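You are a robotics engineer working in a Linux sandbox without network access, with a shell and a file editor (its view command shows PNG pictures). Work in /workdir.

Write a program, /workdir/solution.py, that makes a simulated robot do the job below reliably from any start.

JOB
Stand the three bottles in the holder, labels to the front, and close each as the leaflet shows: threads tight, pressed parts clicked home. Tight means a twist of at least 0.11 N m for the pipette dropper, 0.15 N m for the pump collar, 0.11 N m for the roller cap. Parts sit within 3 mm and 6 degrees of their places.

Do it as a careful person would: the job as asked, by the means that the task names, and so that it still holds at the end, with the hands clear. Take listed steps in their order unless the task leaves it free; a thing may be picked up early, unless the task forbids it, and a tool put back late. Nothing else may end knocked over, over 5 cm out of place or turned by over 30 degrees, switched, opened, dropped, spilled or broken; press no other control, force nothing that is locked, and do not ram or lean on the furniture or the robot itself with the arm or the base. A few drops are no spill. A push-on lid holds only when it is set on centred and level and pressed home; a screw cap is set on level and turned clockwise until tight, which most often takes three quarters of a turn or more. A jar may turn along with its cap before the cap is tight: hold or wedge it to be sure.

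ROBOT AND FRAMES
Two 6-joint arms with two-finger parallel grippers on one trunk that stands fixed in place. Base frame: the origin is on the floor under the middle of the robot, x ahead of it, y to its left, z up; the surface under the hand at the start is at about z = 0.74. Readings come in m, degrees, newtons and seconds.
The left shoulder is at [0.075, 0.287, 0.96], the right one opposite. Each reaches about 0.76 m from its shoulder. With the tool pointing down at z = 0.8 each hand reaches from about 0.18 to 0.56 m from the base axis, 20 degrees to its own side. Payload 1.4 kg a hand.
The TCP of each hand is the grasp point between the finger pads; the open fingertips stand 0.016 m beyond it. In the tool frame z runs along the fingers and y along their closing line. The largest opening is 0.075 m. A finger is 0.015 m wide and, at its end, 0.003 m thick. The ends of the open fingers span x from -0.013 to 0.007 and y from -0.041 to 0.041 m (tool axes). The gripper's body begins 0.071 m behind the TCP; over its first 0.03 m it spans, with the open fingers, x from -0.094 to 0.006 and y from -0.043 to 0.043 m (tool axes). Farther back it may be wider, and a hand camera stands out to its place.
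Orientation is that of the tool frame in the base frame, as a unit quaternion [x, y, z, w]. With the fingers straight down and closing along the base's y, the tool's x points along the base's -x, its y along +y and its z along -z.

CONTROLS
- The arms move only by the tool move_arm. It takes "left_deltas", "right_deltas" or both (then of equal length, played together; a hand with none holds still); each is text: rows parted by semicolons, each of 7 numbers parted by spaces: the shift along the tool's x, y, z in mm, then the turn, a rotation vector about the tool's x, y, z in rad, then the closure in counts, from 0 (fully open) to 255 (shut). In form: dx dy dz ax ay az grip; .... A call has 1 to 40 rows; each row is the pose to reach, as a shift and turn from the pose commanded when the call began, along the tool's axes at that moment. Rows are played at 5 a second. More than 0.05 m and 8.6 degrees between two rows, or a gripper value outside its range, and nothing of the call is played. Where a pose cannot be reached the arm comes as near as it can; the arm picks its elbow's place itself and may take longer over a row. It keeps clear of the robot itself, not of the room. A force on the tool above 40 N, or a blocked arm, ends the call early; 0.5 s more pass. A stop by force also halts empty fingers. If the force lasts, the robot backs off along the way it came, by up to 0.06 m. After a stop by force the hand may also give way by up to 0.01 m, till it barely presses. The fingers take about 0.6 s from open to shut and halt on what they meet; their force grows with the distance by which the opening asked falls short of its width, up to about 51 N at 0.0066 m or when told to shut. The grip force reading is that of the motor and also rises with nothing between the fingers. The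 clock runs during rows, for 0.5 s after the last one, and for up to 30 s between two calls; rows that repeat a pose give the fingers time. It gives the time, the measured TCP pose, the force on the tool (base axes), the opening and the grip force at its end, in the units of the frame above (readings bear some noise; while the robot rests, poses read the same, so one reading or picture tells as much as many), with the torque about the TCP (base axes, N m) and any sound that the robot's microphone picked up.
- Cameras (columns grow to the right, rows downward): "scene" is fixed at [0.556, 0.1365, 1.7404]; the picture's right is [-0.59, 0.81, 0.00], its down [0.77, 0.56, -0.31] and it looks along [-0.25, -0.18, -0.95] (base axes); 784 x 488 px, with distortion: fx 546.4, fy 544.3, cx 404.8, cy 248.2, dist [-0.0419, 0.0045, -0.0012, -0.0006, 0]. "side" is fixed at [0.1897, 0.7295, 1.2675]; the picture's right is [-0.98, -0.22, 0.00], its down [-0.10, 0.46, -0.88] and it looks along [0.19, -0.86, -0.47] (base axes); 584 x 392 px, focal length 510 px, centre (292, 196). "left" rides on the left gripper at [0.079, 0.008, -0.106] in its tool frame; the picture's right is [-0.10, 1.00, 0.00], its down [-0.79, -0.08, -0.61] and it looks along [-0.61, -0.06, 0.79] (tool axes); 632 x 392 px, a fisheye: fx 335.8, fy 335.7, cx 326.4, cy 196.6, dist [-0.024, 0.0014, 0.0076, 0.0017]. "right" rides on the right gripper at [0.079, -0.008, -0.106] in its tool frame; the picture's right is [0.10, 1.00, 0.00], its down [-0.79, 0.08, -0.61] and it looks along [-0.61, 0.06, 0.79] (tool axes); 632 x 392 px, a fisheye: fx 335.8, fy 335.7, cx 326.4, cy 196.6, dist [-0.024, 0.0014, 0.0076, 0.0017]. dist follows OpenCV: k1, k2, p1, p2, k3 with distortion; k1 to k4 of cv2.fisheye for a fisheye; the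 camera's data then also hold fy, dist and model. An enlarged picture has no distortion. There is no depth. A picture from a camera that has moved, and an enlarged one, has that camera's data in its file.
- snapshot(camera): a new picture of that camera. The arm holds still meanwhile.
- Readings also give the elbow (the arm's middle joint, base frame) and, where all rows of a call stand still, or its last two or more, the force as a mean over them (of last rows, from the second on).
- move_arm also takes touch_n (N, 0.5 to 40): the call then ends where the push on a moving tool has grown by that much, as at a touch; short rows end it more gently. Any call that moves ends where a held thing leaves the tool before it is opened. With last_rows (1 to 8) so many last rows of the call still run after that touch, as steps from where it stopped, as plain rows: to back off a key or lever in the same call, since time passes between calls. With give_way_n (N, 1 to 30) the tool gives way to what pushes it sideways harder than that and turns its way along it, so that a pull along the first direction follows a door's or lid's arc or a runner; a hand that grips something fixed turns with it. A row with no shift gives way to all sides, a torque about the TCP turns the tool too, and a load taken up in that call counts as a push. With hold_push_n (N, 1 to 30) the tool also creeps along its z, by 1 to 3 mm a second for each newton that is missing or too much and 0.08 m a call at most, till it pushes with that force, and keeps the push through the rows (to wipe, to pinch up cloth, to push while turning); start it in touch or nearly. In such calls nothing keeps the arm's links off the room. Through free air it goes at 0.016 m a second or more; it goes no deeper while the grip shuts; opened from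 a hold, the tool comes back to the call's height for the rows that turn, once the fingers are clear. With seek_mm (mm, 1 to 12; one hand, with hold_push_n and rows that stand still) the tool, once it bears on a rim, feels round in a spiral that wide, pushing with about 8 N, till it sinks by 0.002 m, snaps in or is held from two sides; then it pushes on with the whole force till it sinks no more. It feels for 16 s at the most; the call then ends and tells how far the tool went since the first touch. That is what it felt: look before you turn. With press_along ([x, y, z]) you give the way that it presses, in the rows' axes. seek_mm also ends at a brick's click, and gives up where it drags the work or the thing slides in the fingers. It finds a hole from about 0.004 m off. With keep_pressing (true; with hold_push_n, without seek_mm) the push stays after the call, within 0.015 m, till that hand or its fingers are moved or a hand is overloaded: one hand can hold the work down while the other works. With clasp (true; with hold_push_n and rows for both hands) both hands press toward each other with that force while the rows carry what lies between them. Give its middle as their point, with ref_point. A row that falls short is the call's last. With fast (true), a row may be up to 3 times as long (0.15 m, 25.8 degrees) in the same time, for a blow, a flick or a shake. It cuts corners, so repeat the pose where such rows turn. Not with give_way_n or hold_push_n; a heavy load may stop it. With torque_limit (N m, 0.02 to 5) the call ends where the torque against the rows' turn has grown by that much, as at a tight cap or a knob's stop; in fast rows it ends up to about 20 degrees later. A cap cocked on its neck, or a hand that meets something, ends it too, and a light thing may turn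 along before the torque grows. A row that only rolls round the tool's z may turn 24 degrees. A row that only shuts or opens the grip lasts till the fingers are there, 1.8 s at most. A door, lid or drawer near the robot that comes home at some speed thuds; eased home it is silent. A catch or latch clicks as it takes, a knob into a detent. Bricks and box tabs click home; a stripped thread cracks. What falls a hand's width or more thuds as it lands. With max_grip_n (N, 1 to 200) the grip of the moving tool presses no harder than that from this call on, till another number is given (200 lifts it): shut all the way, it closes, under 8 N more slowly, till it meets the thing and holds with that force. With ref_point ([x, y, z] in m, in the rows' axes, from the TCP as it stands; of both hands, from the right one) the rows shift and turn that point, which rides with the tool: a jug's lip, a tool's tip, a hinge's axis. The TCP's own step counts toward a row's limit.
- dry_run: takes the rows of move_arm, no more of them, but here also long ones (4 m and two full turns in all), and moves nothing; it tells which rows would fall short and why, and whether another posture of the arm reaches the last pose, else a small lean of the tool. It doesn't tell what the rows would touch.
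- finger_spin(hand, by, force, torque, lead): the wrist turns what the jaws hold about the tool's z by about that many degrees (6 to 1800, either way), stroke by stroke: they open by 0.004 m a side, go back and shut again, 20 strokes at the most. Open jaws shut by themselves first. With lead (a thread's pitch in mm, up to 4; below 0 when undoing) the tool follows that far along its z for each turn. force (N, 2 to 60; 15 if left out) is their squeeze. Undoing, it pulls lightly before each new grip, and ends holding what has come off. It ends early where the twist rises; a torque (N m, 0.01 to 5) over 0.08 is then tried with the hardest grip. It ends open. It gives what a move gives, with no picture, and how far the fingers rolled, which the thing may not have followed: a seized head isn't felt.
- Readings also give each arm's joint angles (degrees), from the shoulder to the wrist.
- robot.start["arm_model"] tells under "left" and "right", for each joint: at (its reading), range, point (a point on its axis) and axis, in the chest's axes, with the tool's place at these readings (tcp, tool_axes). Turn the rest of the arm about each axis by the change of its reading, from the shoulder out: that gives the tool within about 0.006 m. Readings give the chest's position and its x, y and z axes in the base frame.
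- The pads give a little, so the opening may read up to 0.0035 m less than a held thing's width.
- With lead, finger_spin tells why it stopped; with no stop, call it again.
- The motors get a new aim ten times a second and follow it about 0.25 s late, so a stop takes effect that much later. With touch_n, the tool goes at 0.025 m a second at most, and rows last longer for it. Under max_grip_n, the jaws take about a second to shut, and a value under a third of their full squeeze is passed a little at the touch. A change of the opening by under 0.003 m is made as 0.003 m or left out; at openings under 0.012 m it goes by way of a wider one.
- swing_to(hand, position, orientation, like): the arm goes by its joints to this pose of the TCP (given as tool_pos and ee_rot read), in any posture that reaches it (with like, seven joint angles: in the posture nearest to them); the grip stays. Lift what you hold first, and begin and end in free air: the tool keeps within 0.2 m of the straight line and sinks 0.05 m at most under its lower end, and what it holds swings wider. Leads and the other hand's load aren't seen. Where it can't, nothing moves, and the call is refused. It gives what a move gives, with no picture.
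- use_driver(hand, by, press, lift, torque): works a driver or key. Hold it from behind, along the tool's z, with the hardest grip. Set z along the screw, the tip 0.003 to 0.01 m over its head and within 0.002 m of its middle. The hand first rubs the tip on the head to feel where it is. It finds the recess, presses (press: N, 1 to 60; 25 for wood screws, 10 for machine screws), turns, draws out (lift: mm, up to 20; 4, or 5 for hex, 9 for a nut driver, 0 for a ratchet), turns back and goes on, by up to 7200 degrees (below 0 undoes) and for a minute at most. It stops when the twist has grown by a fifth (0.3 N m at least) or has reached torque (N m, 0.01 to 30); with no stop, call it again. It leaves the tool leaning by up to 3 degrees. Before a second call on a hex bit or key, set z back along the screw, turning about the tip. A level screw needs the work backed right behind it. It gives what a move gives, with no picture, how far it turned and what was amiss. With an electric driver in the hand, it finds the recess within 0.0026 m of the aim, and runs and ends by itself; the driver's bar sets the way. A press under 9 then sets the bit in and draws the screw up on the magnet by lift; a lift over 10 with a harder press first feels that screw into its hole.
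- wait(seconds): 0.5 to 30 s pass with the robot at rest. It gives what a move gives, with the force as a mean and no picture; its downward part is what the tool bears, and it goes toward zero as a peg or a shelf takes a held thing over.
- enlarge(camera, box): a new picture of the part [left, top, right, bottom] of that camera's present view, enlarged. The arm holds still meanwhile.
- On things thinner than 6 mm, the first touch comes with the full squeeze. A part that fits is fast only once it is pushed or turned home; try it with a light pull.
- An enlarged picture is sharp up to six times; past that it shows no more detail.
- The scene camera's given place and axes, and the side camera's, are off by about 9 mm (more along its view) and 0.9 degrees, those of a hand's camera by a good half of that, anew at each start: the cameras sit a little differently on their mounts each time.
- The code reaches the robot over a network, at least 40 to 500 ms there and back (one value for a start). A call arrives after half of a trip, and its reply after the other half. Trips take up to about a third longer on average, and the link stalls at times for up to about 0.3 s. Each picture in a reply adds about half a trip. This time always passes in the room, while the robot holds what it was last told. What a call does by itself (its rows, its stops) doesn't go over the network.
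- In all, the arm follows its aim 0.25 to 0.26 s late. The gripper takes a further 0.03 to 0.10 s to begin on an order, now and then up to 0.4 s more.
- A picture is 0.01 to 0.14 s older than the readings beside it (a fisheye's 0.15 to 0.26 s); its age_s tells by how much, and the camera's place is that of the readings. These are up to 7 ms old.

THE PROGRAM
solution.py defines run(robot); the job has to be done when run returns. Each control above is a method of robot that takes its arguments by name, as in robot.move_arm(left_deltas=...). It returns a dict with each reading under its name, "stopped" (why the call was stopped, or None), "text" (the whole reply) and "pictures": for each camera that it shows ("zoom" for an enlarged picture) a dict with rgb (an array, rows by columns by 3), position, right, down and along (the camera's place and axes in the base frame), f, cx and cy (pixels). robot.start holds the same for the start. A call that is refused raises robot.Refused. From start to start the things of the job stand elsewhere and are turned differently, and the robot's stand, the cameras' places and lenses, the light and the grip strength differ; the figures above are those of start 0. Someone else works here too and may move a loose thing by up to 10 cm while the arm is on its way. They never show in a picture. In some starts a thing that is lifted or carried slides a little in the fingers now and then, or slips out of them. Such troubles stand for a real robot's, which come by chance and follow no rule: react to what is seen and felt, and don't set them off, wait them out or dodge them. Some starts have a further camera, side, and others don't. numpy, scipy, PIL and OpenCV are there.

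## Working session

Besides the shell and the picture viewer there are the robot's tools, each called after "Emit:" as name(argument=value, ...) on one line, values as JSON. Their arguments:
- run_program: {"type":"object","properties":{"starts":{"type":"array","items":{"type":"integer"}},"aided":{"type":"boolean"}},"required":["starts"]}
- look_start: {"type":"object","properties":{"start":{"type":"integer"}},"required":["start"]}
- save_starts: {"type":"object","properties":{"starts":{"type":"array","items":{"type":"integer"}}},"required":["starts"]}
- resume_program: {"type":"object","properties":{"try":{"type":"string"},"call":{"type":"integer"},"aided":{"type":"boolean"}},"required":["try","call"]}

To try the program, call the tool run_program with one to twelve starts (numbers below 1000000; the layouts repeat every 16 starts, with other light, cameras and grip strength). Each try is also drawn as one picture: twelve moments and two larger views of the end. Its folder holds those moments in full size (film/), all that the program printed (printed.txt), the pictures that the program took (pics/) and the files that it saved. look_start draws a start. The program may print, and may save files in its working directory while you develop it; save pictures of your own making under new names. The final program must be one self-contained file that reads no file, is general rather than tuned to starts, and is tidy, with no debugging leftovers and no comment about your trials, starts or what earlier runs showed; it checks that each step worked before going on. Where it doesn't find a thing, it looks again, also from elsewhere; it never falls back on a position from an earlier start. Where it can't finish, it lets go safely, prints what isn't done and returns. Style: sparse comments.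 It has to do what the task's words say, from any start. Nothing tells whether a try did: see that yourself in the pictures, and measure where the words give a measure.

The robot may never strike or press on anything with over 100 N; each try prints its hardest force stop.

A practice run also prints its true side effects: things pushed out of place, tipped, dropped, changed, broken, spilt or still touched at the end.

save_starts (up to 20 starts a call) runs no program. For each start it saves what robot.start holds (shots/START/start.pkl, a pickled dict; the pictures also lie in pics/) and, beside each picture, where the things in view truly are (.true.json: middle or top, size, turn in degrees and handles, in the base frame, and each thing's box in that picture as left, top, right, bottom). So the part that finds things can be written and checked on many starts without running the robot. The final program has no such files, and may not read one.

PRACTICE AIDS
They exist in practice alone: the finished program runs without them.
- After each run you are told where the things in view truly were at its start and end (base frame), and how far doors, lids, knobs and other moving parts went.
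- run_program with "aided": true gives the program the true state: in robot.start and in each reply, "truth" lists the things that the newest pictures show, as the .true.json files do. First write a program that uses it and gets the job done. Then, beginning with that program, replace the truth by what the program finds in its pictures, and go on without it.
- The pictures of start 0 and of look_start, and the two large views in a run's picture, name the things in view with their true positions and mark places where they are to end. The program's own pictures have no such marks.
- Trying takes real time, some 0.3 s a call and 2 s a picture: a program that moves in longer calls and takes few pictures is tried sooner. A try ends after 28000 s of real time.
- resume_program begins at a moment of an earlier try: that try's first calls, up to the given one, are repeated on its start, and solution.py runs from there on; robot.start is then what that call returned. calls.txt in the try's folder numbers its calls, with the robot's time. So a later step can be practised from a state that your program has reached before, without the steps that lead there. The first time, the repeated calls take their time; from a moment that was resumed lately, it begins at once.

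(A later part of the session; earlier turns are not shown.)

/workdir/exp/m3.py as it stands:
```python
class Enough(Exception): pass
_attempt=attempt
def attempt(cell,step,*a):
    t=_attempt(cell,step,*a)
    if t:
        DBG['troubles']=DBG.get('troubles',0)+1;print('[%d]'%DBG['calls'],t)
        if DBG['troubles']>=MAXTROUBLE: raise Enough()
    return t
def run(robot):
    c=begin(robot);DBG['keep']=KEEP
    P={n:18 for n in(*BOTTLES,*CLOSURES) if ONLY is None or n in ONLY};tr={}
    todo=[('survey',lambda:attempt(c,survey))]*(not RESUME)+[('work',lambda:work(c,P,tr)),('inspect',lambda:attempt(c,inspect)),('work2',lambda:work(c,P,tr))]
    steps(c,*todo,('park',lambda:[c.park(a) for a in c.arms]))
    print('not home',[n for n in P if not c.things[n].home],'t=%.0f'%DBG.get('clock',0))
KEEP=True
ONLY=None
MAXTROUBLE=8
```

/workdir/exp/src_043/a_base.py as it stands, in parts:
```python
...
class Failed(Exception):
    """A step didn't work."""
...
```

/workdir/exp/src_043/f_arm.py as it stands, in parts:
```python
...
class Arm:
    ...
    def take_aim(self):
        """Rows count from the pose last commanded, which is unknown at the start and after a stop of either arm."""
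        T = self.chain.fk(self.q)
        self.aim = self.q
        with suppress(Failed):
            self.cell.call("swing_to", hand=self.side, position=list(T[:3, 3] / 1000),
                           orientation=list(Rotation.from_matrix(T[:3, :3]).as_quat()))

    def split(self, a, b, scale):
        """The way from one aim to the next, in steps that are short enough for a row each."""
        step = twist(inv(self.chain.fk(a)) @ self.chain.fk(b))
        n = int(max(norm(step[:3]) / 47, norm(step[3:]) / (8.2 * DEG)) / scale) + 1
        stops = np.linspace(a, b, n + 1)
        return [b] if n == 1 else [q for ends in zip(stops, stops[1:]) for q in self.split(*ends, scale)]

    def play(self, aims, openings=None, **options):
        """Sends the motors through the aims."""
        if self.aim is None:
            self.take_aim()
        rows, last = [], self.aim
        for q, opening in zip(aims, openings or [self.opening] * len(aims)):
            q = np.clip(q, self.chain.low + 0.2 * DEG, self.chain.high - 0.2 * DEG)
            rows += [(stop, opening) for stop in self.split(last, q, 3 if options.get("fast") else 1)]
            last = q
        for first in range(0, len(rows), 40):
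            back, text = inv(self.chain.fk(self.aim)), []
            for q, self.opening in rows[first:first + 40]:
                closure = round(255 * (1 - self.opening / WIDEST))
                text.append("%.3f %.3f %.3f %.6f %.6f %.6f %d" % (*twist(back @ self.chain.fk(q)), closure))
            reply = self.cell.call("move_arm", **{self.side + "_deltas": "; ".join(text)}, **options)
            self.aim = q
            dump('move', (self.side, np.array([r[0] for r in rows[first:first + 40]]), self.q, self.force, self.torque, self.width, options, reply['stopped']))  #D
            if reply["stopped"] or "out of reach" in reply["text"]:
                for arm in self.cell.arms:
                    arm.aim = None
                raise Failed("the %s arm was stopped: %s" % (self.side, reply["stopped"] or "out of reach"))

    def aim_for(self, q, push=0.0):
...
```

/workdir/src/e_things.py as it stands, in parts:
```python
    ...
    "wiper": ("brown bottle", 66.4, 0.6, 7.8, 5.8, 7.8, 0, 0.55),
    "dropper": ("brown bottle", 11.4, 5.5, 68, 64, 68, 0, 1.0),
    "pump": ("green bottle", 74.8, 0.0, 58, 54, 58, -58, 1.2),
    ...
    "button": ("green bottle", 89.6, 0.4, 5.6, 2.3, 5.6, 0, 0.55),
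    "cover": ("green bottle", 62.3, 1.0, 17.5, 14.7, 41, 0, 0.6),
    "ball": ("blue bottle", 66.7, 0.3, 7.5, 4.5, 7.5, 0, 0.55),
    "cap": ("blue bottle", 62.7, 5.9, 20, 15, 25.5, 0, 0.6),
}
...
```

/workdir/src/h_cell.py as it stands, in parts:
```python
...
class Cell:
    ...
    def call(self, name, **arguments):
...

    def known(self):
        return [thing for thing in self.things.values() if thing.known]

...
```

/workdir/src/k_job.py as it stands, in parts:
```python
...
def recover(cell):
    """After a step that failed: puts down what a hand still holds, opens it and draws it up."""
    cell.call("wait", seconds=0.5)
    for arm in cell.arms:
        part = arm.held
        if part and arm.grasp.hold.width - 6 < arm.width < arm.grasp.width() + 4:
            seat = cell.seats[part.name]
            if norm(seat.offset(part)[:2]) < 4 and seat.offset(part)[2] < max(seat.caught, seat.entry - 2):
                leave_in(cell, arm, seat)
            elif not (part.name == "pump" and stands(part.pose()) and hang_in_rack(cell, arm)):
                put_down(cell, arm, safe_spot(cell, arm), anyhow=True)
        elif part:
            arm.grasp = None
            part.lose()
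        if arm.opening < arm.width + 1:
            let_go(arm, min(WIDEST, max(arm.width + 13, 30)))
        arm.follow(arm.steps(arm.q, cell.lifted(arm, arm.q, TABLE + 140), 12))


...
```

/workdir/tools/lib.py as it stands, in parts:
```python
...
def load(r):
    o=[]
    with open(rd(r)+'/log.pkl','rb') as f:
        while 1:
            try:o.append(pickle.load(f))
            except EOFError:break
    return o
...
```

```bash
cd /workdir && grep -h -o ".\{0,200\}commanded pose.\{0,160\}" runs/0[34]*/log.txt runs/0[34]*/printed.txt 2>/dev/null | cut -c1-380 | sed 's/[0-9.]\+/N/g' | sort | uniq -c | sort -rn | head -8; cat exp/dev.py | head -90
```

```text
      6 [N] the right arm was stopped: stopped in row N (right hand): the held thing left the tool; the commanded pose is now the measured one
      6 [N] the left arm was stopped: stopped in row N (left hand): the held thing left the tool; the commanded pose is now the measured one
      6 [N] TROUBLE the right arm was stopped: stopped in row N (right hand): the held thing left the tool; the commanded pose is now the measured one
      6 [N] TROUBLE the left arm was stopped: stopped in row N (left hand): the held thing left the tool; the commanded pose is now the measured one
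      6 [N]   TEXT ['stopped in row N (right hand): the held thing left the tool; the commanded pose is now the measured one']
      6 [N]   TEXT ['stopped in row N (left hand): the held thing left the tool; the commanded pose is now the measured one']
      4 [N]   TEXT ['stopped in row N (right hand): the arm was blocked (hand on something outside); the commanded pose is now the measured one']
      3 [N]   TEXT ['heard: snap', 'stopped in row N (right hand): the arm was blocked; the commanded pose is now the measured one']
import base64, zlib, traceback
NAMES={'capping holder':'holder','dropper show bottle':'brown bottle','spray show bottle':'green bottle','roller show bottle':'blue bottle','spray pump':'pump','neck wiper':'wiper','pipette dropper':'dropper','pump collar':'collar','spray button':'button','spray cover':'cover','roller ball':'ball','roller cap':'cap','closure tray':'rack','show bottle tray':'white tray'}
DBG['truth']={}
def TRUTH(n):
    t=DBG['truth'].get(n)
    return '' if t is None else '<%s %s y%d t%d>'%(n[:6],np.round(np.r_[t['centre'][:2],t['foot_top_z']]*1000).astype(int),t['yaw'],t['tilt'])
def truepose(t):
    n=NAMES[t['name']];c=np.array(t['centre'])*1000;R=rot_z(t['yaw']*DEG)
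    if n=='holder': return pose([*c[:2],740],R)@pose([0,2,0])
    if n=='rack': return pose([*c[:2],744],R)@pose([0,72,0])
    if n=='white tray': return pose([*c[:2],744],R)
    if n=='dropper' and t['tilt']>30: return pose(c,rot_z((t['yaw']-90)*DEG)@rot([0,t['tilt']*DEG,0]))@pose([0,0,-49.5])
    return pose([*c[:2],808 if n=='pump' else 744],R)
def from_truth(cell):
    for n,t in DBG['truth'].items():
        th=cell.things[n];th.known=True;th.faces={0};th.put(cell.belief.room,truepose(t),doubt(1.5,.1,.1,.7) if n!='dropper' else doubt(2,2,3,0))
SKIP=('belief','cell','robot','solid','skin','hull','at','things','arms','frames','seats','holder')
def _enc(cell,v):
    if isinstance(v,list) and v and isinstance(v[0],Grasp): return []
    if isinstance(v,(Frame,Size)): return('@f',cell.belief.frames.index(v))
    if isinstance(v,Arm): return('@a',cell.arms.index(v))
    if isinstance(v,Grasp): return('#g',cell.arms.index(v.arm),v.part.name,HOLDS[v.part.name].index(v.hold),v.spin,v.lean)
    return v
def _dec(cell,v):
    if isinstance(v,tuple) and len(v)==2 and isinstance(v[0],str) and v[0][0]=='@': return (cell.belief.frames if v[0]=='@f' else cell.arms)[v[1]]
    if isinstance(v,tuple) and len(v)==6 and v[0]=='#g': return Grasp(cell.arms[v[1]],cell.things[v[2]],HOLDS[v[2]][v[3]],v[4],v[5])
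    return v
def state(cell):
    def d(o):
        o=dict(vars(o))
        if 'chain' in o: o['chain']=vars(o['chain'])
        if 'lens' in o: o['lens']={k:v for k,v in o['lens'].items() if k!='rgb'}
        return {k:_enc(cell,v) for k,v in o.items() if k not in SKIP}
    return dict(objs=[d(o) for o in[cell]+cell.arms+cell.belief.frames],cov=cell.belief.cov)
def restore(cell,S):
    fr=cell.belief.frames
    if len(S['objs'])<len(fr)+3:
        k=fr.index(cell.things['white tray']);new=fr[k:k+4];del fr[k:k+4];fr+=new;at=0
        for f in fr: n=f.at.stop-f.at.start;f.at=slice(at,at+n);at+=n
        cell.belief.cov[-14:]=cell.belief.cov[:,-14:]=0;cell.belief.cov[-1,-1]=cell.belief.cov[-8,-8]=4e-4
    for o,d in zip([cell]+cell.arms+cell.belief.frames,S['objs']):
        for k,v in d.items():
            if k=='chain': c=Chain.__new__(Chain);vars(c).update(v);v=c
            if k=='lens': v=dict(v,rgb=np.zeros((392,632,3),np.uint8))
            if k!='held': setattr(o,k,_dec(cell,v))
    n=len(S['cov']);cell.belief.cov[:n,:n]=S['cov']
def MARK(tag):
    dbg('=====',tag,'t=%.0f'%DBG.get('clock',0),'real %.0f'%(time.time()-DBG['t0']));dump('mark',(tag,zlib.compress(pickle.dumps(state(DBG['cell'])))))
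_call=Cell.call
def _logged(self,name,**k):
    DBG['calls']+=1;r=_call(self,name,**k);DBG['cell']=self
    if r.get('clock') is not None: DBG['clock']=r['clock']
    for t in r.get('truth') or[]:
        if t['name'] in NAMES: DBG['truth'][NAMES[t['name']]]=t
    extra=[l for l in r['text'].split('\n') if l and not l.startswith(('clock','left_','right_','chest','left joints','right joints','truth','stops so far'))]
    if name not in('enlarge','snapshot') and(extra or r['stopped']): dbg('  TEXT',str(extra)[:400])
    return r
Cell.call=_logged
def _flush():
    if DBG.get('pic') is not None:
        P=DBG['pic'];P['fits']=[(_name(s),T,g,[(_name(b),B) for b,B in bl]) for s,T,g,bl in DBG['draw']];dump('pic',P)
    DBG['pic']=None;DBG['draw']=[]
def _name(s):
    return('F',s.width/1.02,s.margin) if isinstance(s,Fingers) else([n for n in SHAPES if SHAPES[n] is s or LABELLED.get(n) is s]+['?'])[0]
_view=as_view
def as_view(p):
    v=_view(p);_flush();DBG['npic']+=1;cv2.imwrite('p%03d.jpg'%DBG['npic'],np.asarray(p['rgb'])[:,:,::-1],[1,97,cv2.IMWRITE_JPEG_SAMPLING_FACTOR,cv2.IMWRITE_JPEG_SAMPLING_FACTOR_444])
    DBG['pic']=dict({k:v for k,v in p.items() if k!='rgb'},n=DBG['npic'],at=DBG['calls'],truth=dict(DBG['truth']),state=zlib.compress(pickle.dumps(state(DBG['cell']))) if DBG.get('keep') else None);dbg(' pic',DBG['npic'],'f %d'%p['f'])
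    return v
def begin(robot):
    DBG['t0']=time.time()
    for t in robot.start.get('truth') or[]:
        if t['name'] in NAMES: DBG['truth'][NAMES[t['name']]]=t
    if RESUME:
        calls,start,S=pickle.loads(base64.b64decode(RESUME));now=robot.start
        class R:
            def __getattr__(s,k): return start if k=='start' else getattr(robot,k)
        cell=Cell(R());cell.robot=robot;restore(cell,pickle.loads(zlib.decompress(S)));DBG['calls']=0;DBG['base']=calls;dump('start',start)
    else:
        cell=Cell(robot);dump('start',{k:({c:dict(p,rgb=p['rgb'][:1,:1]) for c,p in v.items()} if k=='pictures' else v) for k,v in robot.start.items()})
    DBG['cell']=cell
    return cell
def steps(cell,*todo):
    for tag,f in todo:
        MARK(tag)
        try: f()
        except Exception as e:
            dbg('FAILED',traceback.format_exc()[-700:]);print('FAILED',tag,repr(e));break
    MARK('end');_flush()
```

```bash
cd /workdir && python3 - <<'E'
import sys
sys.path.insert(0,'/workdir')
from tools.ed import *
f='src/e_things.py'
sub(f,'("brown bottle", 11.4, 5.5, 68, 64, 68, 0, 1.0)','("brown bottle", 11.7, 5.2, 67.7, 63.7, 67.7, 0, 1.0)')
sub(f,'("green bottle", 62.3, 1.0, 17.5, 14.7, 41, 0, 0.6)','("green bottle", 62.9, 0.4, 16.9, 14.1, 40.4, 0, 0.6)')
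sub(f,'("blue bottle", 62.7, 5.9, 20, 15, 25.5, 0, 0.6)','("blue bottle", 63.3, 5.3, 19.4, 14.4, 24.9, 0, 0.6)')
f='src/f_arm.py'
sub(f,'''            if reply["stopped"] or "out of reach" in reply["text"]:
                for arm in self.cell.arms:
                    arm.aim = None
                raise Failed("the %s arm was stopped: %s" % (self.side, reply["stopped"] or "out of reach"))
''','''            signs = [sign for sign in ("out of reach", "commanded pose") if sign in reply["text"]]
            signs += ["the fingers are empty"] * bool(self.held and self.width < self.grasp.hold.width - 6)
            if reply["stopped"] or signs:
                self.cell.forget_aims()
                raise Failed("the %s arm was stopped: %s" % (self.side, reply["stopped"] or signs[0]))
''')
sub(f,'which is unknown at the start and after a stop of either arm.','which is unknown at the start and after a stop or a drop.')
f='src/h_cell.py'
sub(f,'''    def known(self):''','''    def forget_aims(self):
        for arm in self.arms:
            arm.aim = None

    def known(self):''')
f='src/k_job.py'
sub(f,'''    cell.call("wait", seconds=0.5)
    for arm in cell.arms:
        part = arm.held''','''    cell.call("wait", seconds=0.5)
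    cell.forget_aims()
    for arm in cell.arms:
        part = arm.held''')
E
grep -n "CLOSURES\[" src/*.py | head -20; grep -n "held" src/g_plan.py | head; python3 tools/mk.py exp/m3.py && tail -5 solution.py; cat exp/rep1001.py | head -30
```

```text
src/e_things.py:199:    bottle, height, *measures = CLOSURES[name]
src/k_job.py:77:    seat = Seat(cell.things["rack"], ON_RACK["pump"][0][:3, 3], *CLOSURES["pump"][2:])
src/k_job.py:113:    bottle, order = CLOSURES[name][0], list(CLOSURES)
src/k_job.py:114:    return [bottle] + [other for other in order[:order.index(name)] if CLOSURES[other][0] == bottle]
139:    """The part's pose when it is put down level, the way up that it is held, with its hold over the spot."""
KEEP=True
ONLY=None
MAXTROUBLE=8

RESUME=''
exec(open('/workdir/exp/off.py').read())
np.set_printoptions(precision=2,suppress=True,linewidth=200)
L=load('44.1001');S=[x[1] for k,c,x in L if k=='mark' and x[0]=='over button'][0]
c=cell_at('44.1001',dict(state=S));arm=c.arms[1];part=arm.held;seat=c.seats['button'];T=c.things
d='/workdir/runs/043_start1001';calls=[l.split() for l in open(d+'/calls.txt')]
E=[int(x[0]) for x in calls if x[-1]=='enlarge'];F=sorted([f for f in glob.glob(d+'/pics/*.png') if '/000_' not in f],key=lambda f:int(f.split('/')[-1].split('_')[0]))
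m=dict(zip(E,F));keep=[]
print('locals',[(n,twist(T[n].local)*[1,1,1,57,57,57]) for n in('pump','collar')])
part.loosen(c.slide(arm,2))
for n in('pump','collar'): T[n].put(seat.base,pose(T[n].local[2,3]*UP),doubt(.1,.1,.1,0))
for e in [e for e in E if 344<=e<=417 or 827<=e<=922]:
    p=json.load(open(m[e][:-3]+'json'));p['rgb']=cv2.imread(m[e])[:,:,::-1].copy()
    arm.joints.moved_to(arm.chain.ik(camera_pose(p)@inv(arm.mount)));arm.joints.forget(1.0,np.array([0,1,1,0,0,1]),0.4)
    if e==827: arm.grasp=None;part.known=False
    v=as_view(p);out.clear();DBG['draw']=[]
    th=[part] if e==344 else [c.holder,seat.base] if e==345 else [seat.base,T['pump'],T['collar'],part]
    if e>800: c.see(v,arm,seat.base)
    elif e>345:
        c.look=lambda a,pt,sp,*things:[c.see(v,a,t) for t in things];look_at_mouth(c,arm,seat)
    else: [c.see(v,arm,t) for t in th]
    stem=apply(inv(T['pump'].pose())@part.pose(),[0,0,0])
    print(e,'off',seat.offset(part),[o[6:100] for o in out if 'green' in o])
    if 'V' in os.environ: print('   '+'\n   '.join(o[:120] for o in out))
    if e in (345,348,366,417,831,864):
        im=((p['rgb']/255.)**0.7*255).astype(np.uint8).copy()
        for solid,TT,good,bl in DBG['draw']:
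            if good:
                P,t=v.visible_edges(solid,TT,bl,4.0)
                for u in v.project(apply(TT,P)): cv2.circle(im,tuple(np.round(u).astype(int).tolist()),1,(255,0,0) if isinstance(solid,Union) else (0,0,255),-1)
        keep.append(cv2.resize(im,(520,520))[:,:,::-1])
```

```bash
cd /workdir && cat > /tmp/w.py <<'E'
import sys,glob
sys.path.insert(0,'/workdir')
from tools.lib import *
import collections
for d in sorted(glob.glob('/workdir/runs/0[34]*_start*')):
    r='%d.%s'%(int(d.split('/')[-1][:3]),d.split('start')[1])
    try: L=load(r)
    except Exception as e: continue
    M=[(c,x) for k,c,x in L if k=='move']
    for i,(c,x) in enumerate(M):
        if x[7] and 'left the tool' in x[7]:
            print(r,c,'before',round(M[i-1][1][5],1),'at',round(x[5],1),'after',[round(y[5],1) for _,y in M[i+1:i+2]])
E
python3 /tmp/w.py | tail -20
```

```text
30.44 129 before 18.8 at 0.0 after [30.0]
30.53 40 before 17.3 at 0.0 after [29.9]
32.52 58 before 33.9 at 0.0 after [75.0]
33.4 172 before 33.8 at 0.0 after [29.9]
34.3 93 before 33.8 at 9.3 after [74.7]
34.4 67 before 33.8 at 5.7 after [74.9]
35.23 119 before 33.8 at 0.0 after [59.8]
37.70 462 before 31.2 at 0.0 after [30.1]
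37.70 474 before 33.0 at 11.8 after [29.8]
39.88 154 before 33.8 at 0.0 after [30.0]
40.104 94 before 33.8 at 0.0 after [30.0]
40.111 109 before 33.6 at 0.0 after [30.0]
```

Emit:
run_program(starts=[117,118,119,121,122,128,129,130,131,132,139,140], aided=true)

```text
start 117: the program ran to its end; ended at 905 s after 502 calls; force stops 0; side effects: none; picture: runs/050_start117/film.png
truly, at the start (base frame, m): capping holder middle [0.441, -0.154, 0.758], turned 21.0 degrees; dropper show bottle middle [0.527, 0.104, 0.781], turned -76.0 degrees; spray show bottle middle [0.439, 0.169, 0.781], turned -76.0 degrees; roller show bottle middle [0.512, 0.187, 0.781], turned -76.0 degrees; spray pump middle [0.492, -0.384, 0.789], turned -88.0 degrees; neck wiper middle [0.422, -0.3, 0.75], turned -88.0 degrees; pipette dropper middle [0.337, -0.38, 0.756], turned 74.0 degrees; pump collar middle [0.426, -0.4, 0.751], turned -88.0 degrees; spray button middle [0.351, -0.353, 0.751], turned -88.0 degrees; spray cover middle [0.374, 0.153, 0.767], turned -76.0 degrees; roller ball middle [0.424, -0.35, 0.755], turned -88.0 degrees; roller cap middle [0.415, 0.077, 0.759], turned -76.0 degrees; closure tray middle [0.419, -0.35, 0.774], turned -88.0 degrees; face cloth middle [0.596, 0.366, 0.758], its own corners [[0.694, 0.454, 0.756], [0.505, 0.455, 0.747], [0.496, 0.303, 0.747], [0.694, 0.276, 0.751]], 39% lying open; face cloth tray middle [0.595, 0.365, 0.76], turned -90.0 degrees; show bottle tray middle [0.454, 0.13, 0.745], turned -76.0 degrees
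truly, at the end (base frame, m): capping holder middle [0.441, -0.154, 0.758], turned 21.0 degrees; dropper show bottle middle [0.38, -0.173, 0.791], turned 19.0 degrees; spray show bottle middle [0.439, -0.151, 0.791], turned 21.0 degrees; roller show bottle middle [0.499, -0.127, 0.791], turned 19.0 degrees; spray pump middle [0.439, -0.151, 0.809], turned -57.0 degrees; neck wiper middle [0.38, -0.173, 0.827], turned -68.0 degrees; pipette dropper middle [0.38, -0.173, 0.815], turned -48.0 degrees; pump collar middle [0.439, -0.151, 0.827], turned -85.0 degrees; spray button middle [0.439, -0.151, 0.85], turned -56.0 degrees; spray cover middle [0.439, -0.151, 0.84], turned -116.0 degrees; roller ball middle [0.499, -0.127, 0.831], turned -68.0 degrees; roller cap middle [0.499, -0.127, 0.832], turned -108.0 degrees
not home [] t=904

start 118: the program ran to its end; ended at 900 s after 500 calls; force stops 0; side effects: none; picture: runs/050_start118/film.png
truly, at the start (base frame, m): capping holder middle [0.426, -0.129, 0.758], turned -63.0 degrees; dropper show bottle middle [0.52, 0.117, 0.781], turned -79.0 degrees; spray show bottle middle [0.435, 0.186, 0.781], turned -79.0 degrees; roller show bottle middle [0.509, 0.201, 0.781], turned -79.0 degrees; spray pump middle [0.492, -0.406, 0.789], turned -90.0 degrees; neck wiper middle [0.425, -0.32, 0.751], turned -91.0 degrees; pipette dropper middle [0.379, -0.333, 0.756], turned -56.0 degrees; pump collar middle [0.425, -0.42, 0.751], turned -90.0 degrees; spray button middle [0.352, -0.37, 0.751], turned -90.0 degrees; spray cover middle [0.369, 0.173, 0.767], turned -79.0 degrees; roller ball middle [0.425, -0.37, 0.755], turned -90.0 degrees; roller cap middle [0.407, 0.095, 0.759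], turned -79.0 degrees; closure tray middle [0.42, -0.37, 0.774], turned -90.0 degrees; face cloth middle [0.596, 0.366, 0.758], its own corners [[0.694, 0.454, 0.756], [0.505, 0.455, 0.747], [0.496, 0.303, 0.747], [0.694, 0.276, 0.751]], 39% lying open; face cloth tray middle [0.595, 0.365, 0.76], turned -90.0 degrees; show bottle tray middle [0.448, 0.146, 0.745], turned -79.0 degrees
truly, at the end (base frame, m): capping holder middle [0.426, -0.129, 0.758], turned -63.0 degrees; dropper show bottle middle [0.401, -0.07, 0.791], turned -65.0 degrees; spray show bottle middle [0.429, -0.127, 0.791], turned -63.0 degrees; roller show bottle middle [0.459, -0.184, 0.791], turned -65.0 degrees; spray pump middle [0.429, -0.127, 0.809], turned -45.0 degrees; neck wiper middle [0.401, -0.07, 0.827], turned -75.0 degrees; pipette dropper middle [0.401, -0.07, 0.815], turned -87.0 degrees; pump collar middle [0.429, -0.127, 0.827], turned -70.0 degrees; spray button middle [0.429, -0.127, 0.85], turned -52.0 degrees; spray cover middle [0.429, -0.127, 0.84], turned -114.0 degrees; roller ball middle [0.459, -0.184, 0.831], turned -64.0 degrees; roller cap middle [0.459, -0.184, 0.832], turned -104.0 degrees
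not home [] t=900

start 119: the program ran to its end; ended at 913 s after 496 calls; force stops 0; side effects: none; picture: runs/050_start119/film.png
truly, at the start (base frame, m): capping holder middle [0.461, -0.114, 0.758], turned -36.0 degrees; dropper show bottle middle [0.533, 0.044, 0.781], turned -92.0 degrees; spray show bottle middle [0.466, 0.13, 0.781], turned -92.0 degrees; roller show bottle middle [0.541, 0.127, 0.781], turned -92.0 degrees; spray pump middle [0.485, -0.381, 0.789], turned -91.0 degrees; neck wiper middle [0.42, -0.293, 0.75], turned -91.0 degrees; pipette dropper middle [0.345, -0.366, 0.756], turned 34.0 degrees; pump collar middle [0.418, -0.393, 0.751], turned -91.0 degrees; spray button middle [0.35, -0.34, 0.752], turned -91.0 degrees; spray cover middle [0.399, 0.132, 0.767], turned -92.0 degrees; roller ball middle [0.419, -0.343, 0.755], turned -91.0 degrees; roller cap middle [0.418, 0.047, 0.759], turned -92.0 degrees; closure tray middle [0.414, -0.343, 0.774], turned -91.0 degrees; face cloth middle [0.596, 0.366, 0.758], its own corners [[0.694, 0.454, 0.756], [0.505, 0.455, 0.747], [0.496, 0.303, 0.747], [0.694, 0.276, 0.751]], 39% lying open; face cloth tray middle [0.595, 0.365, 0.76], turned -90.0 degrees; show bottle tray middle [0.47, 0.088, 0.745], turned -92.0 degrees
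truly, at the end (base frame, m): capping holder middle [0.461, -0.114, 0.758], turned -36.0 degrees; dropper show bottle middle [0.411, -0.074, 0.791], turned -38.0 degrees; spray show bottle middle [0.463, -0.111, 0.791], turned -36.0 degrees; roller show bottle middle [0.516, -0.148, 0.791], turned -38.0 degrees; spray pump middle [0.463, -0.112, 0.809], turned -69.0 degrees; neck wiper middle [0.411, -0.074, 0.827], turned -52.0 degrees; pipette dropper middle [0.411, -0.074, 0.815], turned -127.0 degrees; pump collar middle [0.463, -0.111, 0.827], turned -48.0 degrees; spray button middle [0.463, -0.112, 0.85], turned -54.0 degrees; spray cover middle [0.463, -0.111, 0.84], turned -110.0 degrees; roller ball middle [0.516, -0.148, 0.831], turned -70.0 degrees; roller cap middle [0.516, -0.148, 0.832], turned -130.0 degrees
not home [] t=912

start 121: the program ran to its end; ended at 929 s after 500 calls; force stops 0; side effects: none; picture: runs/050_start121/film.png
truly, at the start (base frame, m): capping holder middle [0.469, -0.193, 0.758], turned 124.0 degrees; dropper show bottle middle [0.517, 0.06, 0.781], turned -88.0 degrees; spray show bottle middle [0.444, 0.142, 0.781], turned -88.0 degrees; roller show bottle middle [0.519, 0.144, 0.781], turned -88.0 degrees; spray pump middle [0.486, -0.453, 0.789], turned -93.0 degrees; neck wiper middle [0.423, -0.363, 0.75], turned -93.0 degrees; pipette dropper middle [0.358, -0.434, 0.756], turned -3.0 degrees; pump collar middle [0.418, -0.463, 0.751], turned -93.0 degrees; spray button middle [0.348, -0.409, 0.751], turned -93.0 degrees; spray cover middle [0.377, 0.139, 0.767], turned -88.0 degrees; roller ball middle [0.421, -0.413, 0.755], turned -93.0 degrees; roller cap middle [0.402, 0.056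, 0.759], turned -88.0 degrees; closure tray middle [0.416, -0.413, 0.774], turned -93.0 degrees; face cloth middle [0.596, 0.316, 0.758], its own corners [[0.694, 0.404, 0.756], [0.505, 0.405, 0.747], [0.496, 0.253, 0.747], [0.694, 0.226, 0.751]], 39% lying open; face cloth tray middle [0.595, 0.315, 0.76], turned -90.0 degrees; show bottle tray middle [0.45, 0.1, 0.745], turned -88.0 degrees
truly, at the end (base frame, m): capping holder middle [0.469, -0.193, 0.758], turned 124.0 degrees; dropper show bottle middle [0.501, -0.249, 0.791], turned 121.0 degrees; spray show bottle middle [0.465, -0.195, 0.791], turned 124.0 degrees; roller show bottle middle [0.43, -0.142, 0.791], turned 121.0 degrees; spray pump middle [0.465, -0.196, 0.809], turned -63.0 degrees; neck wiper middle [0.501, -0.249, 0.827], turned -90.0 degrees; pipette dropper middle [0.501, -0.249, 0.815], turned 25.0 degrees; pump collar middle [0.465, -0.195, 0.827], turned -73.0 degrees; spray button middle [0.465, -0.196, 0.85], turned -59.0 degrees; spray cover middle [0.465, -0.195, 0.84], turned -135.0 degrees; roller ball middle [0.43, -0.142, 0.831], turned -71.0 degrees; roller cap middle [0.43, -0.142, 0.832], turned -116.0 degrees
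not home [] t=930

start 122: the program ran to its end; ended at 905 s after 494 calls; force stops 0; side effects: none; picture: runs/050_start122/film.png
truly, at the start (base frame, m): capping holder middle [0.478, -0.116, 0.758], turned -64.0 degrees; dropper show bottle middle [0.557, 0.09, 0.781], turned -100.0 degrees; spray show bottle middle [0.503, 0.184, 0.781], turned -100.0 degrees; roller show bottle middle [0.577, 0.172, 0.781], turned -100.0 degrees; spray pump middle [0.545, -0.405, 0.789], turned -88.0 degrees; neck wiper middle [0.475, -0.322, 0.75], turned -88.0 degrees; pipette dropper middle [0.414, -0.499, 0.753], turned -96.0 degrees; pump collar middle [0.479, -0.422, 0.751], turned -88.0 degrees; spray button middle [0.404, -0.375, 0.751], turned -88.0 degrees; spray cover middle [0.437, 0.196, 0.767], turned -100.0 degrees; roller ball middle [0.477, -0.372, 0.755], turned -88.0 degrees; roller cap middle [0.444, 0.109, 0.759], turned -100.0 degrees; closure tray middle [0.472, -0.372, 0.774], turned -88.0 degrees; face cloth middle [0.646, 0.366, 0.758], its own corners [[0.744, 0.454, 0.756], [0.555, 0.455, 0.747], [0.546, 0.303, 0.747], [0.744, 0.276, 0.751]], 39% lying open; show bottle tray middle [0.501, 0.142, 0.745], turned -100.0 degrees; face cloth tray middle [0.645, 0.365, 0.76], turned -90.0 degrees
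truly, at the end (base frame, m): capping holder middle [0.478, -0.116, 0.758], turned -64.0 degrees; dropper show bottle middle [0.454, -0.057, 0.791], turned -67.0 degrees; spray show bottle middle [0.481, -0.114, 0.791], turned -64.0 degrees; roller show bottle middle [0.51, -0.172, 0.791], turned -67.0 degrees; spray pump middle [0.481, -0.115, 0.809], turned -62.0 degrees; neck wiper middle [0.454, -0.057, 0.827], turned -55.0 degrees; pipette dropper middle [0.454, -0.057, 0.815], turned -66.0 degrees; pump collar middle [0.481, -0.114, 0.827], turned -74.0 degrees; spray button middle [0.481, -0.115, 0.85], turned -51.0 degrees; spray cover middle [0.481, -0.114, 0.84], turned -125.0 degrees; roller ball middle [0.51, -0.172, 0.831], turned -65.0 degrees; roller cap middle [0.51, -0.172, 0.832], turned -128.0 degrees
[320] the right arm was stopped: stopped in row 5 (right hand): the held thing left the tool; the commanded pose is now the measured one
not home [] t=905

start 128: the program ran to its end; ended at 838 s after 458 calls; force stops 0; side effects: none; picture: runs/050_start128/film.png
truly, at the start (base frame, m): capping holder middle [0.39, -0.1, 0.758], turned -134.0 degrees; dropper show bottle middle [0.471, 0.17, 0.781], turned -86.0 degrees; spray show bottle middle [0.395, 0.249, 0.781], turned -86.0 degrees; roller show bottle middle [0.47, 0.254, 0.781], turned -86.0 degrees; spray pump middle [0.442, -0.356, 0.789], turned -90.0 degrees; neck wiper middle [0.375, -0.271, 0.75], turned -91.0 degrees; pipette dropper middle [0.362, -0.264, 0.756], turned -162.0 degrees; pump collar middle [0.375, -0.37, 0.751], turned -90.0 degrees; spray button middle [0.302, -0.32, 0.751], turned -90.0 degrees; spray cover middle [0.328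, 0.244, 0.767], turned -86.0 degrees; roller ball middle [0.375, -0.32, 0.755], turned -90.0 degrees; roller cap middle [0.356, 0.162, 0.759], turned -86.0 degrees; show bottle tray middle [0.403, 0.207, 0.745], turned -86.0 degrees; closure tray middle [0.37, -0.32, 0.774], turned -90.0 degrees; show bottle leaflet middle [0.673, -0.16, 0.873], turned -98.0 degrees; face cloth middle [0.546, 0.416, 0.758], its own corners [[0.644, 0.504, 0.756], [0.455, 0.505, 0.747], [0.446, 0.353, 0.747], [0.644, 0.326, 0.751]], 39% lying open
truly, at the end (base frame, m): capping holder middle [0.39, -0.1, 0.758], turned -134.0 degrees; dropper show bottle middle [0.437, -0.056, 0.791], turned -136.0 degrees; spray show bottle middle [0.393, -0.102, 0.791], turned -134.0 degrees; roller show bottle middle [0.349, -0.149, 0.791], turned -136.0 degrees; spray pump middle [0.392, -0.103, 0.809], turned -62.0 degrees; neck wiper middle [0.437, -0.056, 0.827], turned -47.0 degrees; pipette dropper middle [0.437, -0.056, 0.815], turned 118.0 degrees; pump collar middle [0.393, -0.102, 0.827], turned -51.0 degrees; spray button middle [0.392, -0.103, 0.85], turned -13.0 degrees; spray cover middle [0.393, -0.102, 0.84], turned -90.0 degrees; roller ball middle [0.349, -0.149, 0.831], turned -66.0 degrees; roller cap middle [0.349, -0.149, 0.832], turned -122.0 degrees
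not home [] t=838

start 129: the program ran to its end; ended at 1686 s after 717 calls; force stops 0; side effects: none; picture: runs/050_start129/film.png
truly, at the start (base frame, m): capping holder middle [0.476, -0.091, 0.758], turned 113.0 degrees; dropper show bottle middle [0.489, 0.099, 0.781], turned -116.0 degrees; spray show bottle middle [0.463, 0.206, 0.781], turned -116.0 degrees; roller show bottle middle [0.53, 0.173, 0.781], turned -116.0 degrees; spray pump middle [0.492, -0.356, 0.789], turned -90.0 degrees; neck wiper middle [0.425, -0.27, 0.75], turned -90.0 degrees; pipette dropper middle [0.39, -0.47, 0.752], turned 108.0 degrees; pump collar middle [0.425, -0.37, 0.751], turned -90.0 degrees; spray button middle [0.352, -0.32, 0.751], turned -90.0 degrees; spray cover middle [0.403, 0.235, 0.767], turned -116.0 degrees; roller ball middle [0.425, -0.32, 0.755], turned -90.0 degrees; roller cap middle [0.386, 0.15, 0.759], turned -116.0 degrees; closure tray middle [0.42, -0.32, 0.774], turned -90.0 degrees; face cloth middle [0.596, 0.416, 0.758], its own corners [[0.694, 0.504, 0.756], [0.505, 0.505, 0.747], [0.496, 0.353, 0.747], [0.694, 0.326, 0.751]], 39% lying open; face cloth tray middle [0.595, 0.415, 0.76], turned -90.0 degrees; show bottle tray middle [0.449, 0.166, 0.745], turned -116.0 degrees
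truly, at the end (base frame, m): capping holder middle [0.476, -0.091, 0.758], turned 113.0 degrees; dropper show bottle middle [0.497, -0.151, 0.791], turned 111.0 degrees; spray show bottle middle [0.472, -0.093, 0.791], turned 113.0 degrees; roller show bottle middle [0.448, -0.033, 0.791], turned 110.0 degrees; spray pump middle [0.471, -0.093, 0.809], turned -32.0 degrees; neck wiper middle [0.497, -0.151, 0.827], turned -79.0 degrees; pipette dropper middle [0.497, -0.151, 0.815], turned 8.0 degrees; pump collar middle [0.472, -0.093, 0.827], turned -64.0 degrees; spray button middle [0.471, -0.093, 0.85], turned -58.0 degrees; spray cover middle [0.472, -0.093, 0.84], turned 165.0 degrees; roller ball middle [0.448, -0.033, 0.831], turned -50.0 degrees; roller cap middle [0.448, -0.033, 0.832], turned -135.0 degrees
[135] the left arm was stopped: stopped in row 5 (left hand): the held thing left the tool; the commanded pose is now the measured one
[164] the right arm was stopped: stopped in row 7 (right hand): the held thing left the tool; the commanded pose is now the measured one
[552] the cover doesn't go in
[589] the right arm was stopped: stopped in row 4 (right hand): the held thing left the tool; the commanded pose is now the measured one
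not home [] t=1685

start 130: the program ran to its end; ended at 997 s after 496 calls; force stops 0; side effects: none; picture: runs/050_start130/film.png
truly, at the start (base frame, m): capping holder middle [0.391, -0.19, 0.758], turned -172.0 degrees; dropper show bottle middle [0.533, 0.057, 0.781], turned -86.0 degrees; spray show bottle middle [0.457, 0.136, 0.781], turned -86.0 degrees; roller show bottle middle [0.532, 0.141, 0.781], turned -86.0 degrees; spray pump middle [0.483, -0.41, 0.789], turned -92.0 degrees; neck wiper middle [0.419, -0.322, 0.75], turned -92.0 degrees; pipette dropper middle [0.32, -0.43, 0.757], turned 35.0 degrees; pump collar middle [0.416, -0.422, 0.751], turned -92.0 degrees; spray button middle [0.344, -0.37, 0.751], turned -92.0 degrees; spray cover middle [0.391, 0.131, 0.767], turned -86.0 degrees; roller ball middle [0.417, -0.372, 0.755], turned -92.0 degrees; roller cap middle [0.418, 0.049, 0.759], turned -86.0 degrees; closure tray middle [0.412, -0.372, 0.774], turned -92.0 degrees; face cloth middle [0.596, 0.366, 0.758], its own corners [[0.694, 0.454, 0.756], [0.505, 0.455, 0.747], [0.496, 0.303, 0.747], [0.694, 0.276, 0.751]], 39% lying open; face cloth tray middle [0.595, 0.365, 0.76], turned -90.0 degrees; show bottle tray middle [0.465, 0.094, 0.745], turned -86.0 degrees
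truly, at the end (base frame, m): capping holder middle [0.391, -0.19, 0.758], turned -172.0 degrees; dropper show bottle middle [0.455, -0.186, 0.791], turned -175.0 degrees; spray show bottle middle [0.391, -0.194, 0.791], turned -172.0 degrees; roller show bottle middle [0.328, -0.203, 0.791], turned -175.0 degrees; spray pump middle [0.391, -0.194, 0.809], turned -65.0 degrees; neck wiper middle [0.455, -0.186, 0.827], turned -76.0 degrees; pipette dropper middle [0.455, -0.186, 0.815], turned 86.0 degrees; pump collar middle [0.391, -0.194, 0.827], turned -82.0 degrees; spray button middle [0.391, -0.194, 0.85], turned -54.0 degrees; spray cover middle [0.391, -0.194, 0.84], turned -119.0 degrees; roller ball middle [0.328, -0.203, 0.831], turned -66.0 degrees; roller cap middle [0.328, -0.203, 0.832], turned -111.0 degrees
not home [] t=997

start 131: the program ran to its end; ended at 883 s after 474 calls; force stops 0; side effects: none; picture: runs/050_start131/film.png
truly, at the start (base frame, m): capping holder middle [0.493, -0.075, 0.758], turned -154.0 degrees; dropper show bottle middle [0.609, 0.079, 0.781], turned -88.0 degrees; spray show bottle middle [0.536, 0.16, 0.781], turned -88.0 degrees; roller show bottle middle [0.611, 0.163, 0.781], turned -88.0 degrees; spray pump middle [0.605, -0.407, 0.789], turned -88.0 degrees; neck wiper middle [0.535, -0.323, 0.75], turned -88.0 degrees; pipette dropper middle [0.605, -0.28, 0.754], turned 151.0 degrees; pump collar middle [0.538, -0.423, 0.751], turned -88.0 degrees; spray button middle [0.464, -0.375, 0.751], turned -88.0 degrees; spray cover middle [0.469, 0.158, 0.767], turned -88.0 degrees; roller ball middle [0.537, -0.373, 0.755], turned -88.0 degrees; roller cap middle [0.494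, 0.075, 0.759], turned -88.0 degrees; show bottle tray middle [0.543, 0.119, 0.745], turned -88.0 degrees; closure tray middle [0.532, -0.373, 0.774], turned -88.0 degrees
truly, at the end (base frame, m): capping holder middle [0.493, -0.075, 0.758], turned -154.0 degrees; dropper show bottle middle [0.553, -0.05, 0.791], turned -155.0 degrees; spray show bottle middle [0.495, -0.078, 0.791], turned -154.0 degrees; roller show bottle middle [0.438, -0.107, 0.791], turned -156.0 degrees; spray pump middle [0.495, -0.078, 0.809], turned -55.0 degrees; neck wiper middle [0.553, -0.05, 0.827], turned -72.0 degrees; pipette dropper middle [0.553, -0.05, 0.815], turned 142.0 degrees; pump collar middle [0.495, -0.078, 0.827], turned -62.0 degrees; spray button middle [0.495, -0.078, 0.85], turned -52.0 degrees; spray cover middle [0.495, -0.078, 0.84], turned -114.0 degrees; roller ball middle [0.438, -0.107, 0.831], turned -57.0 degrees; roller cap middle [0.438, -0.107, 0.832], turned -108.0 degrees
not home [] t=883

start 132: the program ran to its end; ended at 1219 s after 587 calls; force stops 0; side effects: none; picture: runs/050_start132/film.png
truly, at the start (base frame, m): capping holder middle [0.544, -0.163, 0.758], turned -22.0 degrees; dropper show bottle middle [0.587, 0.021, 0.781], turned -126.0 degrees; spray show bottle middle [0.579, 0.13, 0.781], turned -126.0 degrees; roller show bottle middle [0.64, 0.086, 0.781], turned -126.0 degrees; spray pump middle [0.602, -0.401, 0.789], turned -85.0 degrees; neck wiper middle [0.528, -0.322, 0.75], turned -85.0 degrees; pipette dropper middle [0.487, -0.451, 0.757], turned 82.0 degrees; pump collar middle [0.537, -0.421, 0.751], turned -85.0 degrees; spray button middle [0.46, -0.378, 0.751], turned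 -85.0 degrees; spray cover middle [0.525, 0.169, 0.767], turned -126.0 degrees; roller ball middle [0.532, -0.371, 0.755], turned -85.0 degrees; roller cap middle [0.494, 0.088, 0.759], turned -126.0 degrees; closure tray middle [0.527, -0.372, 0.774], turned -85.0 degrees
truly, at the end (base frame, m): capping holder middle [0.544, -0.163, 0.758], turned -22.0 degrees; dropper show bottle middle [0.486, -0.135, 0.791], turned -25.0 degrees; spray show bottle middle [0.545, -0.159, 0.791], turned -22.0 degrees; roller show bottle middle [0.605, -0.183, 0.791], turned -24.0 degrees; spray pump middle [0.545, -0.16, 0.809], turned -98.0 degrees; neck wiper middle [0.486, -0.135, 0.827], turned -60.0 degrees; pipette dropper middle [0.486, -0.135, 0.815], turned 5.0 degrees; pump collar middle [0.545, -0.159, 0.827], turned -115.0 degrees; spray button middle [0.545, -0.16, 0.85], turned -59.0 degrees; spray cover middle [0.545, -0.159, 0.84], turned -161.0 degrees; roller ball middle [0.605, -0.183, 0.831], turned -71.0 degrees; roller cap middle [0.605, -0.183, 0.832], turned -161.0 degrees
not home [] t=1219

start 139: the program ran to its end; ended at 1137 s after 654 calls; force stops 0; side effects: none; picture: runs/050_start139/film.png
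truly, at the start (base frame, m): capping holder middle [0.586, -0.122, 0.758], turned -85.0 degrees; dropper show bottle middle [0.584, 0.105, 0.781], turned -88.0 degrees; spray show bottle middle [0.511, 0.187, 0.781], turned -88.0 degrees; roller show bottle middle [0.586, 0.189, 0.781], turned -88.0 degrees; spray pump middle [0.603, -0.382, 0.789], turned -81.0 degrees; neck wiper middle [0.523, -0.307, 0.75], turned -81.0 degrees; pipette dropper middle [0.461, -0.321, 0.757], turned 155.0 degrees; pump collar middle [0.539, -0.406, 0.751], turned -81.0 degrees; spray button middle [0.459, -0.368, 0.751], turned -81.0 degrees; spray cover middle [0.444, 0.184, 0.767], turned -88.0 degrees; roller ball middle [0.531, -0.357, 0.755], turned -81.0 degrees; roller cap middle [0.469, 0.101, 0.759], turned -88.0 degrees; show bottle tray middle [0.518, 0.145, 0.745], turned -88.0 degrees; closure tray middle [0.526, -0.357, 0.774], turned -81.0 degrees
truly, at the end (base frame, m): capping holder middle [0.586, -0.122, 0.758], turned -85.0 degrees; dropper show bottle middle [0.584, -0.058, 0.791], turned -87.0 degrees; spray show bottle middle [0.589, -0.122, 0.791], turned -85.0 degrees; roller show bottle middle [0.596, -0.186, 0.791], turned -87.0 degrees; spray pump middle [0.589, -0.122, 0.809], turned -75.0 degrees; neck wiper middle [0.584, -0.058, 0.827], turned -56.0 degrees; pipette dropper middle [0.584, -0.058, 0.815], turned 68.0 degrees; pump collar middle [0.589, -0.122, 0.827], turned -76.0 degrees; spray button middle [0.589, -0.122, 0.85], turned -54.0 degrees; spray cover middle [0.589, -0.122, 0.84], turned -112.0 degrees; roller ball middle [0.596, -0.186, 0.831], turned -86.0 degrees; roller cap middle [0.596, -0.186, 0.832], turned -124.0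 degrees
[440] the right arm was stopped: stopped in row 2 (right hand): the held thing left the tool; the commanded pose is now the measured one
[455] the right arm was stopped: stopped in row 4 (right hand): the held thing left the tool; the commanded pose is now the measured one
not home [] t=1137

start 140: the program ran to its end; ended at 1532 s after 783 calls; force stops 0; side effects: none; picture: runs/050_start140/film.png
truly, at the start (base frame, m): capping holder middle [0.499, 0.06, 0.758], turned -11.0 degrees; dropper show bottle middle [0.604, 0.236, 0.781], turned -88.0 degrees; spray show bottle middle [0.53, 0.317, 0.781], turned -88.0 degrees; roller show bottle middle [0.605, 0.32, 0.781], turned -88.0 degrees; spray pump middle [0.582, -0.255, 0.789], turned -100.0 degrees; neck wiper middle [0.531, -0.158, 0.75], turned -100.0 degrees; pipette dropper middle [0.524, -0.269, 0.761], turned 15.0 degrees; pump collar middle [0.513, -0.257, 0.751], turned -100.0 degrees; spray button middle [0.45, -0.195, 0.751], turned -100.0 degrees; spray cover middle [0.463, 0.314, 0.767], turned -88.0 degrees; roller ball middle [0.522, -0.208, 0.755], turned -100.0 degrees; roller cap middle [0.489, 0.231, 0.759], turned -88.0 degrees; closure tray middle [0.517, -0.207, 0.774], turned -100.0 degrees; show bottle tray middle [0.537, 0.275, 0.745], turned -88.0 degrees
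truly, at the end (base frame, m): capping holder middle [0.499, 0.06, 0.758], turned -11.0 degrees; dropper show bottle middle [0.437, 0.076, 0.791], turned -14.0 degrees; spray show bottle middle [0.499, 0.064, 0.791], turned -11.0 degrees; roller show bottle middle [0.562, 0.051, 0.791], turned -13.0 degrees; spray pump middle [0.499, 0.064, 0.809], turned -79.0 degrees; neck wiper middle [0.437, 0.076, 0.827], turned -55.0 degrees; pipette dropper middle [0.437, 0.076, 0.815], turned -179.0 degrees; pump collar middle [0.499, 0.064, 0.827], turned -75.0 degrees; spray button middle [0.499, 0.064, 0.85], turned -73.0 degrees; spray cover middle [0.499, 0.064, 0.84], turned -122.0 degrees; roller ball middle [0.562, 0.051, 0.831], turned -76.0 degrees; roller cap middle [0.562, 0.051, 0.832], turned -111.0 degrees
[359] the left arm was stopped: stopped in row 5 (left hand): the held thing left the tool; the commanded pose is now the measured one
[377] the left arm was stopped: stopped in row 5 (left hand): the held thing left the tool; the commanded pose is now the measured one
[529] the ball isn't where it should be
[556] the blue bottle isn't where it was
not home [] t=1532
```

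```bash
cd /workdir && cat tools/l.sh; for s in 122 129 139 140; do echo "--- $s"; grep -E "=====|TROUBLE" runs/050_start$s/log.txt | cut -c1-90 | grep -B2 -A3 TROUBLE | sed 's/ real.*//' | tr '\n' '|' | cut -c1-1800; echo; done; grep -c "NOT SEEN" runs/050_*/log.txt | tr '\n' ' '; grep -h "NOT SEEN" runs/050_*/log.txt | awk '{print $4,$5}' | sort | uniq -c | sort -rn | head -20
```

```text
#!/bin/bash
# l.sh RUN.START from to [grep -v pattern] [width]
d=$(printf "runs/%03d_start%s" ${1%.*} ${1#*.})
awk -v a=$2 -v b=$3 '{ if (match($0,/^\[[0-9]+\]/)) n=substr($0,2,RLENGTH-2)+0; if(n>=a&&n<=b) print }' /workdir/$d/log.txt | grep -vE "${4:-ZZZ}" | sed -E 's/  +/ /g; s/\[ /[/g; s/ \]/]/g; s/ bottle//g; s/surprise/s/; s/ size -?[0-9.]+%//' | cut -c1-${5:-190}
--- 122
[269] ===== over collar t=503|[278] ===== collar t=516|[314] TROUBLE the right arm was stopped: stopped in row 5 (right hand): the held thing lef|[320] ===== collar t=594|[333] ===== button t=619|[341] ===== held button t=634|

--- 129
[118] ===== blue bottle t=286|[129] ===== held blue bottle t=315|[130] TROUBLE the left arm was stopped: stopped in row 5 (left hand): the held thing left |[135] ===== blue bottle t=325|[157] ===== held blue bottle t=401|[158] TROUBLE the right arm was stopped: stopped in row 7 (right hand): the held thing lef|[164] ===== blue bottle t=413|[202] ===== held blue bottle t=532|[209] ===== blue bottle t=548|--|[508] ===== held cover t=1219|[511] ===== over cover t=1226|[539] TROUBLE the cover doesn't go in|[552] ===== cover t=1332|[560] ===== held cover t=1353|[563] ===== over cover t=1361|[572] ===== cover t=1384|[583] ===== held cover t=1412|[584] TROUBLE the right arm was stopped: stopped in row 4 (right hand): the held thing lef|[589] ===== cover t=1422|[600] ===== held cover t=1445|[603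] ===== over cover t=1447|

--- 139
[350] ===== over collar t=631|[362] ===== collar t=652|[434] TROUBLE the right arm was stopped: stopped in row 2 (right hand): the held thing lef|[440] ===== collar t=768|[449] TROUBLE the right arm was stopped: stopped in row 4 (right hand): the held thing lef|[455] ===== collar t=794|[472] ===== button t=823|[482] ===== held button t=842|

--- 140
[290] ===== over collar t=589|[303] ===== collar t=611|[353] TROUBLE the left arm was stopped: stopped in row 5 (left hand): the held thing left |[359] ===== collar t=714|[371] TROUBLE the left arm was stopped: stopped in row 5 (left hand): the held thing left |[377] ===== collar t=747|[399] ===== button t=784|[408] ===== held button t=806|--|[472] ===== over ball t=918|[504] ===== ball t=976|[516] TROUBLE the ball isn't where it should be|[529] ===== ball t=1023|[540] ===== held ball t=1048|[543] TROUBLE the blue bottle isn't where it was|[556] ===== blue bottle t=1072|[587] ===== held blue bottle t=1194|[595] ===== blue bottle t=1215|

runs/050_start117/log.txt:4 runs/050_start118/log.txt:3 runs/050_start119/log.txt:3 runs/050_start121/log.txt:3 runs/050_start122/log.txt:3 runs/050_start128/log.txt:3 runs/050_start129/log.txt:46 runs/050_start130/log.txt:7 runs/050_start131/log.txt:3 runs/050_start132/log.txt:3 runs/050_start139/log.txt:5 runs/050_start140/log.txt:15      35 rack 
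     32 grey tray
     23 holder 
      3 cover sup
      2 blue bottle
      1 white tray
      1 holder sup
      1 ball sup
```

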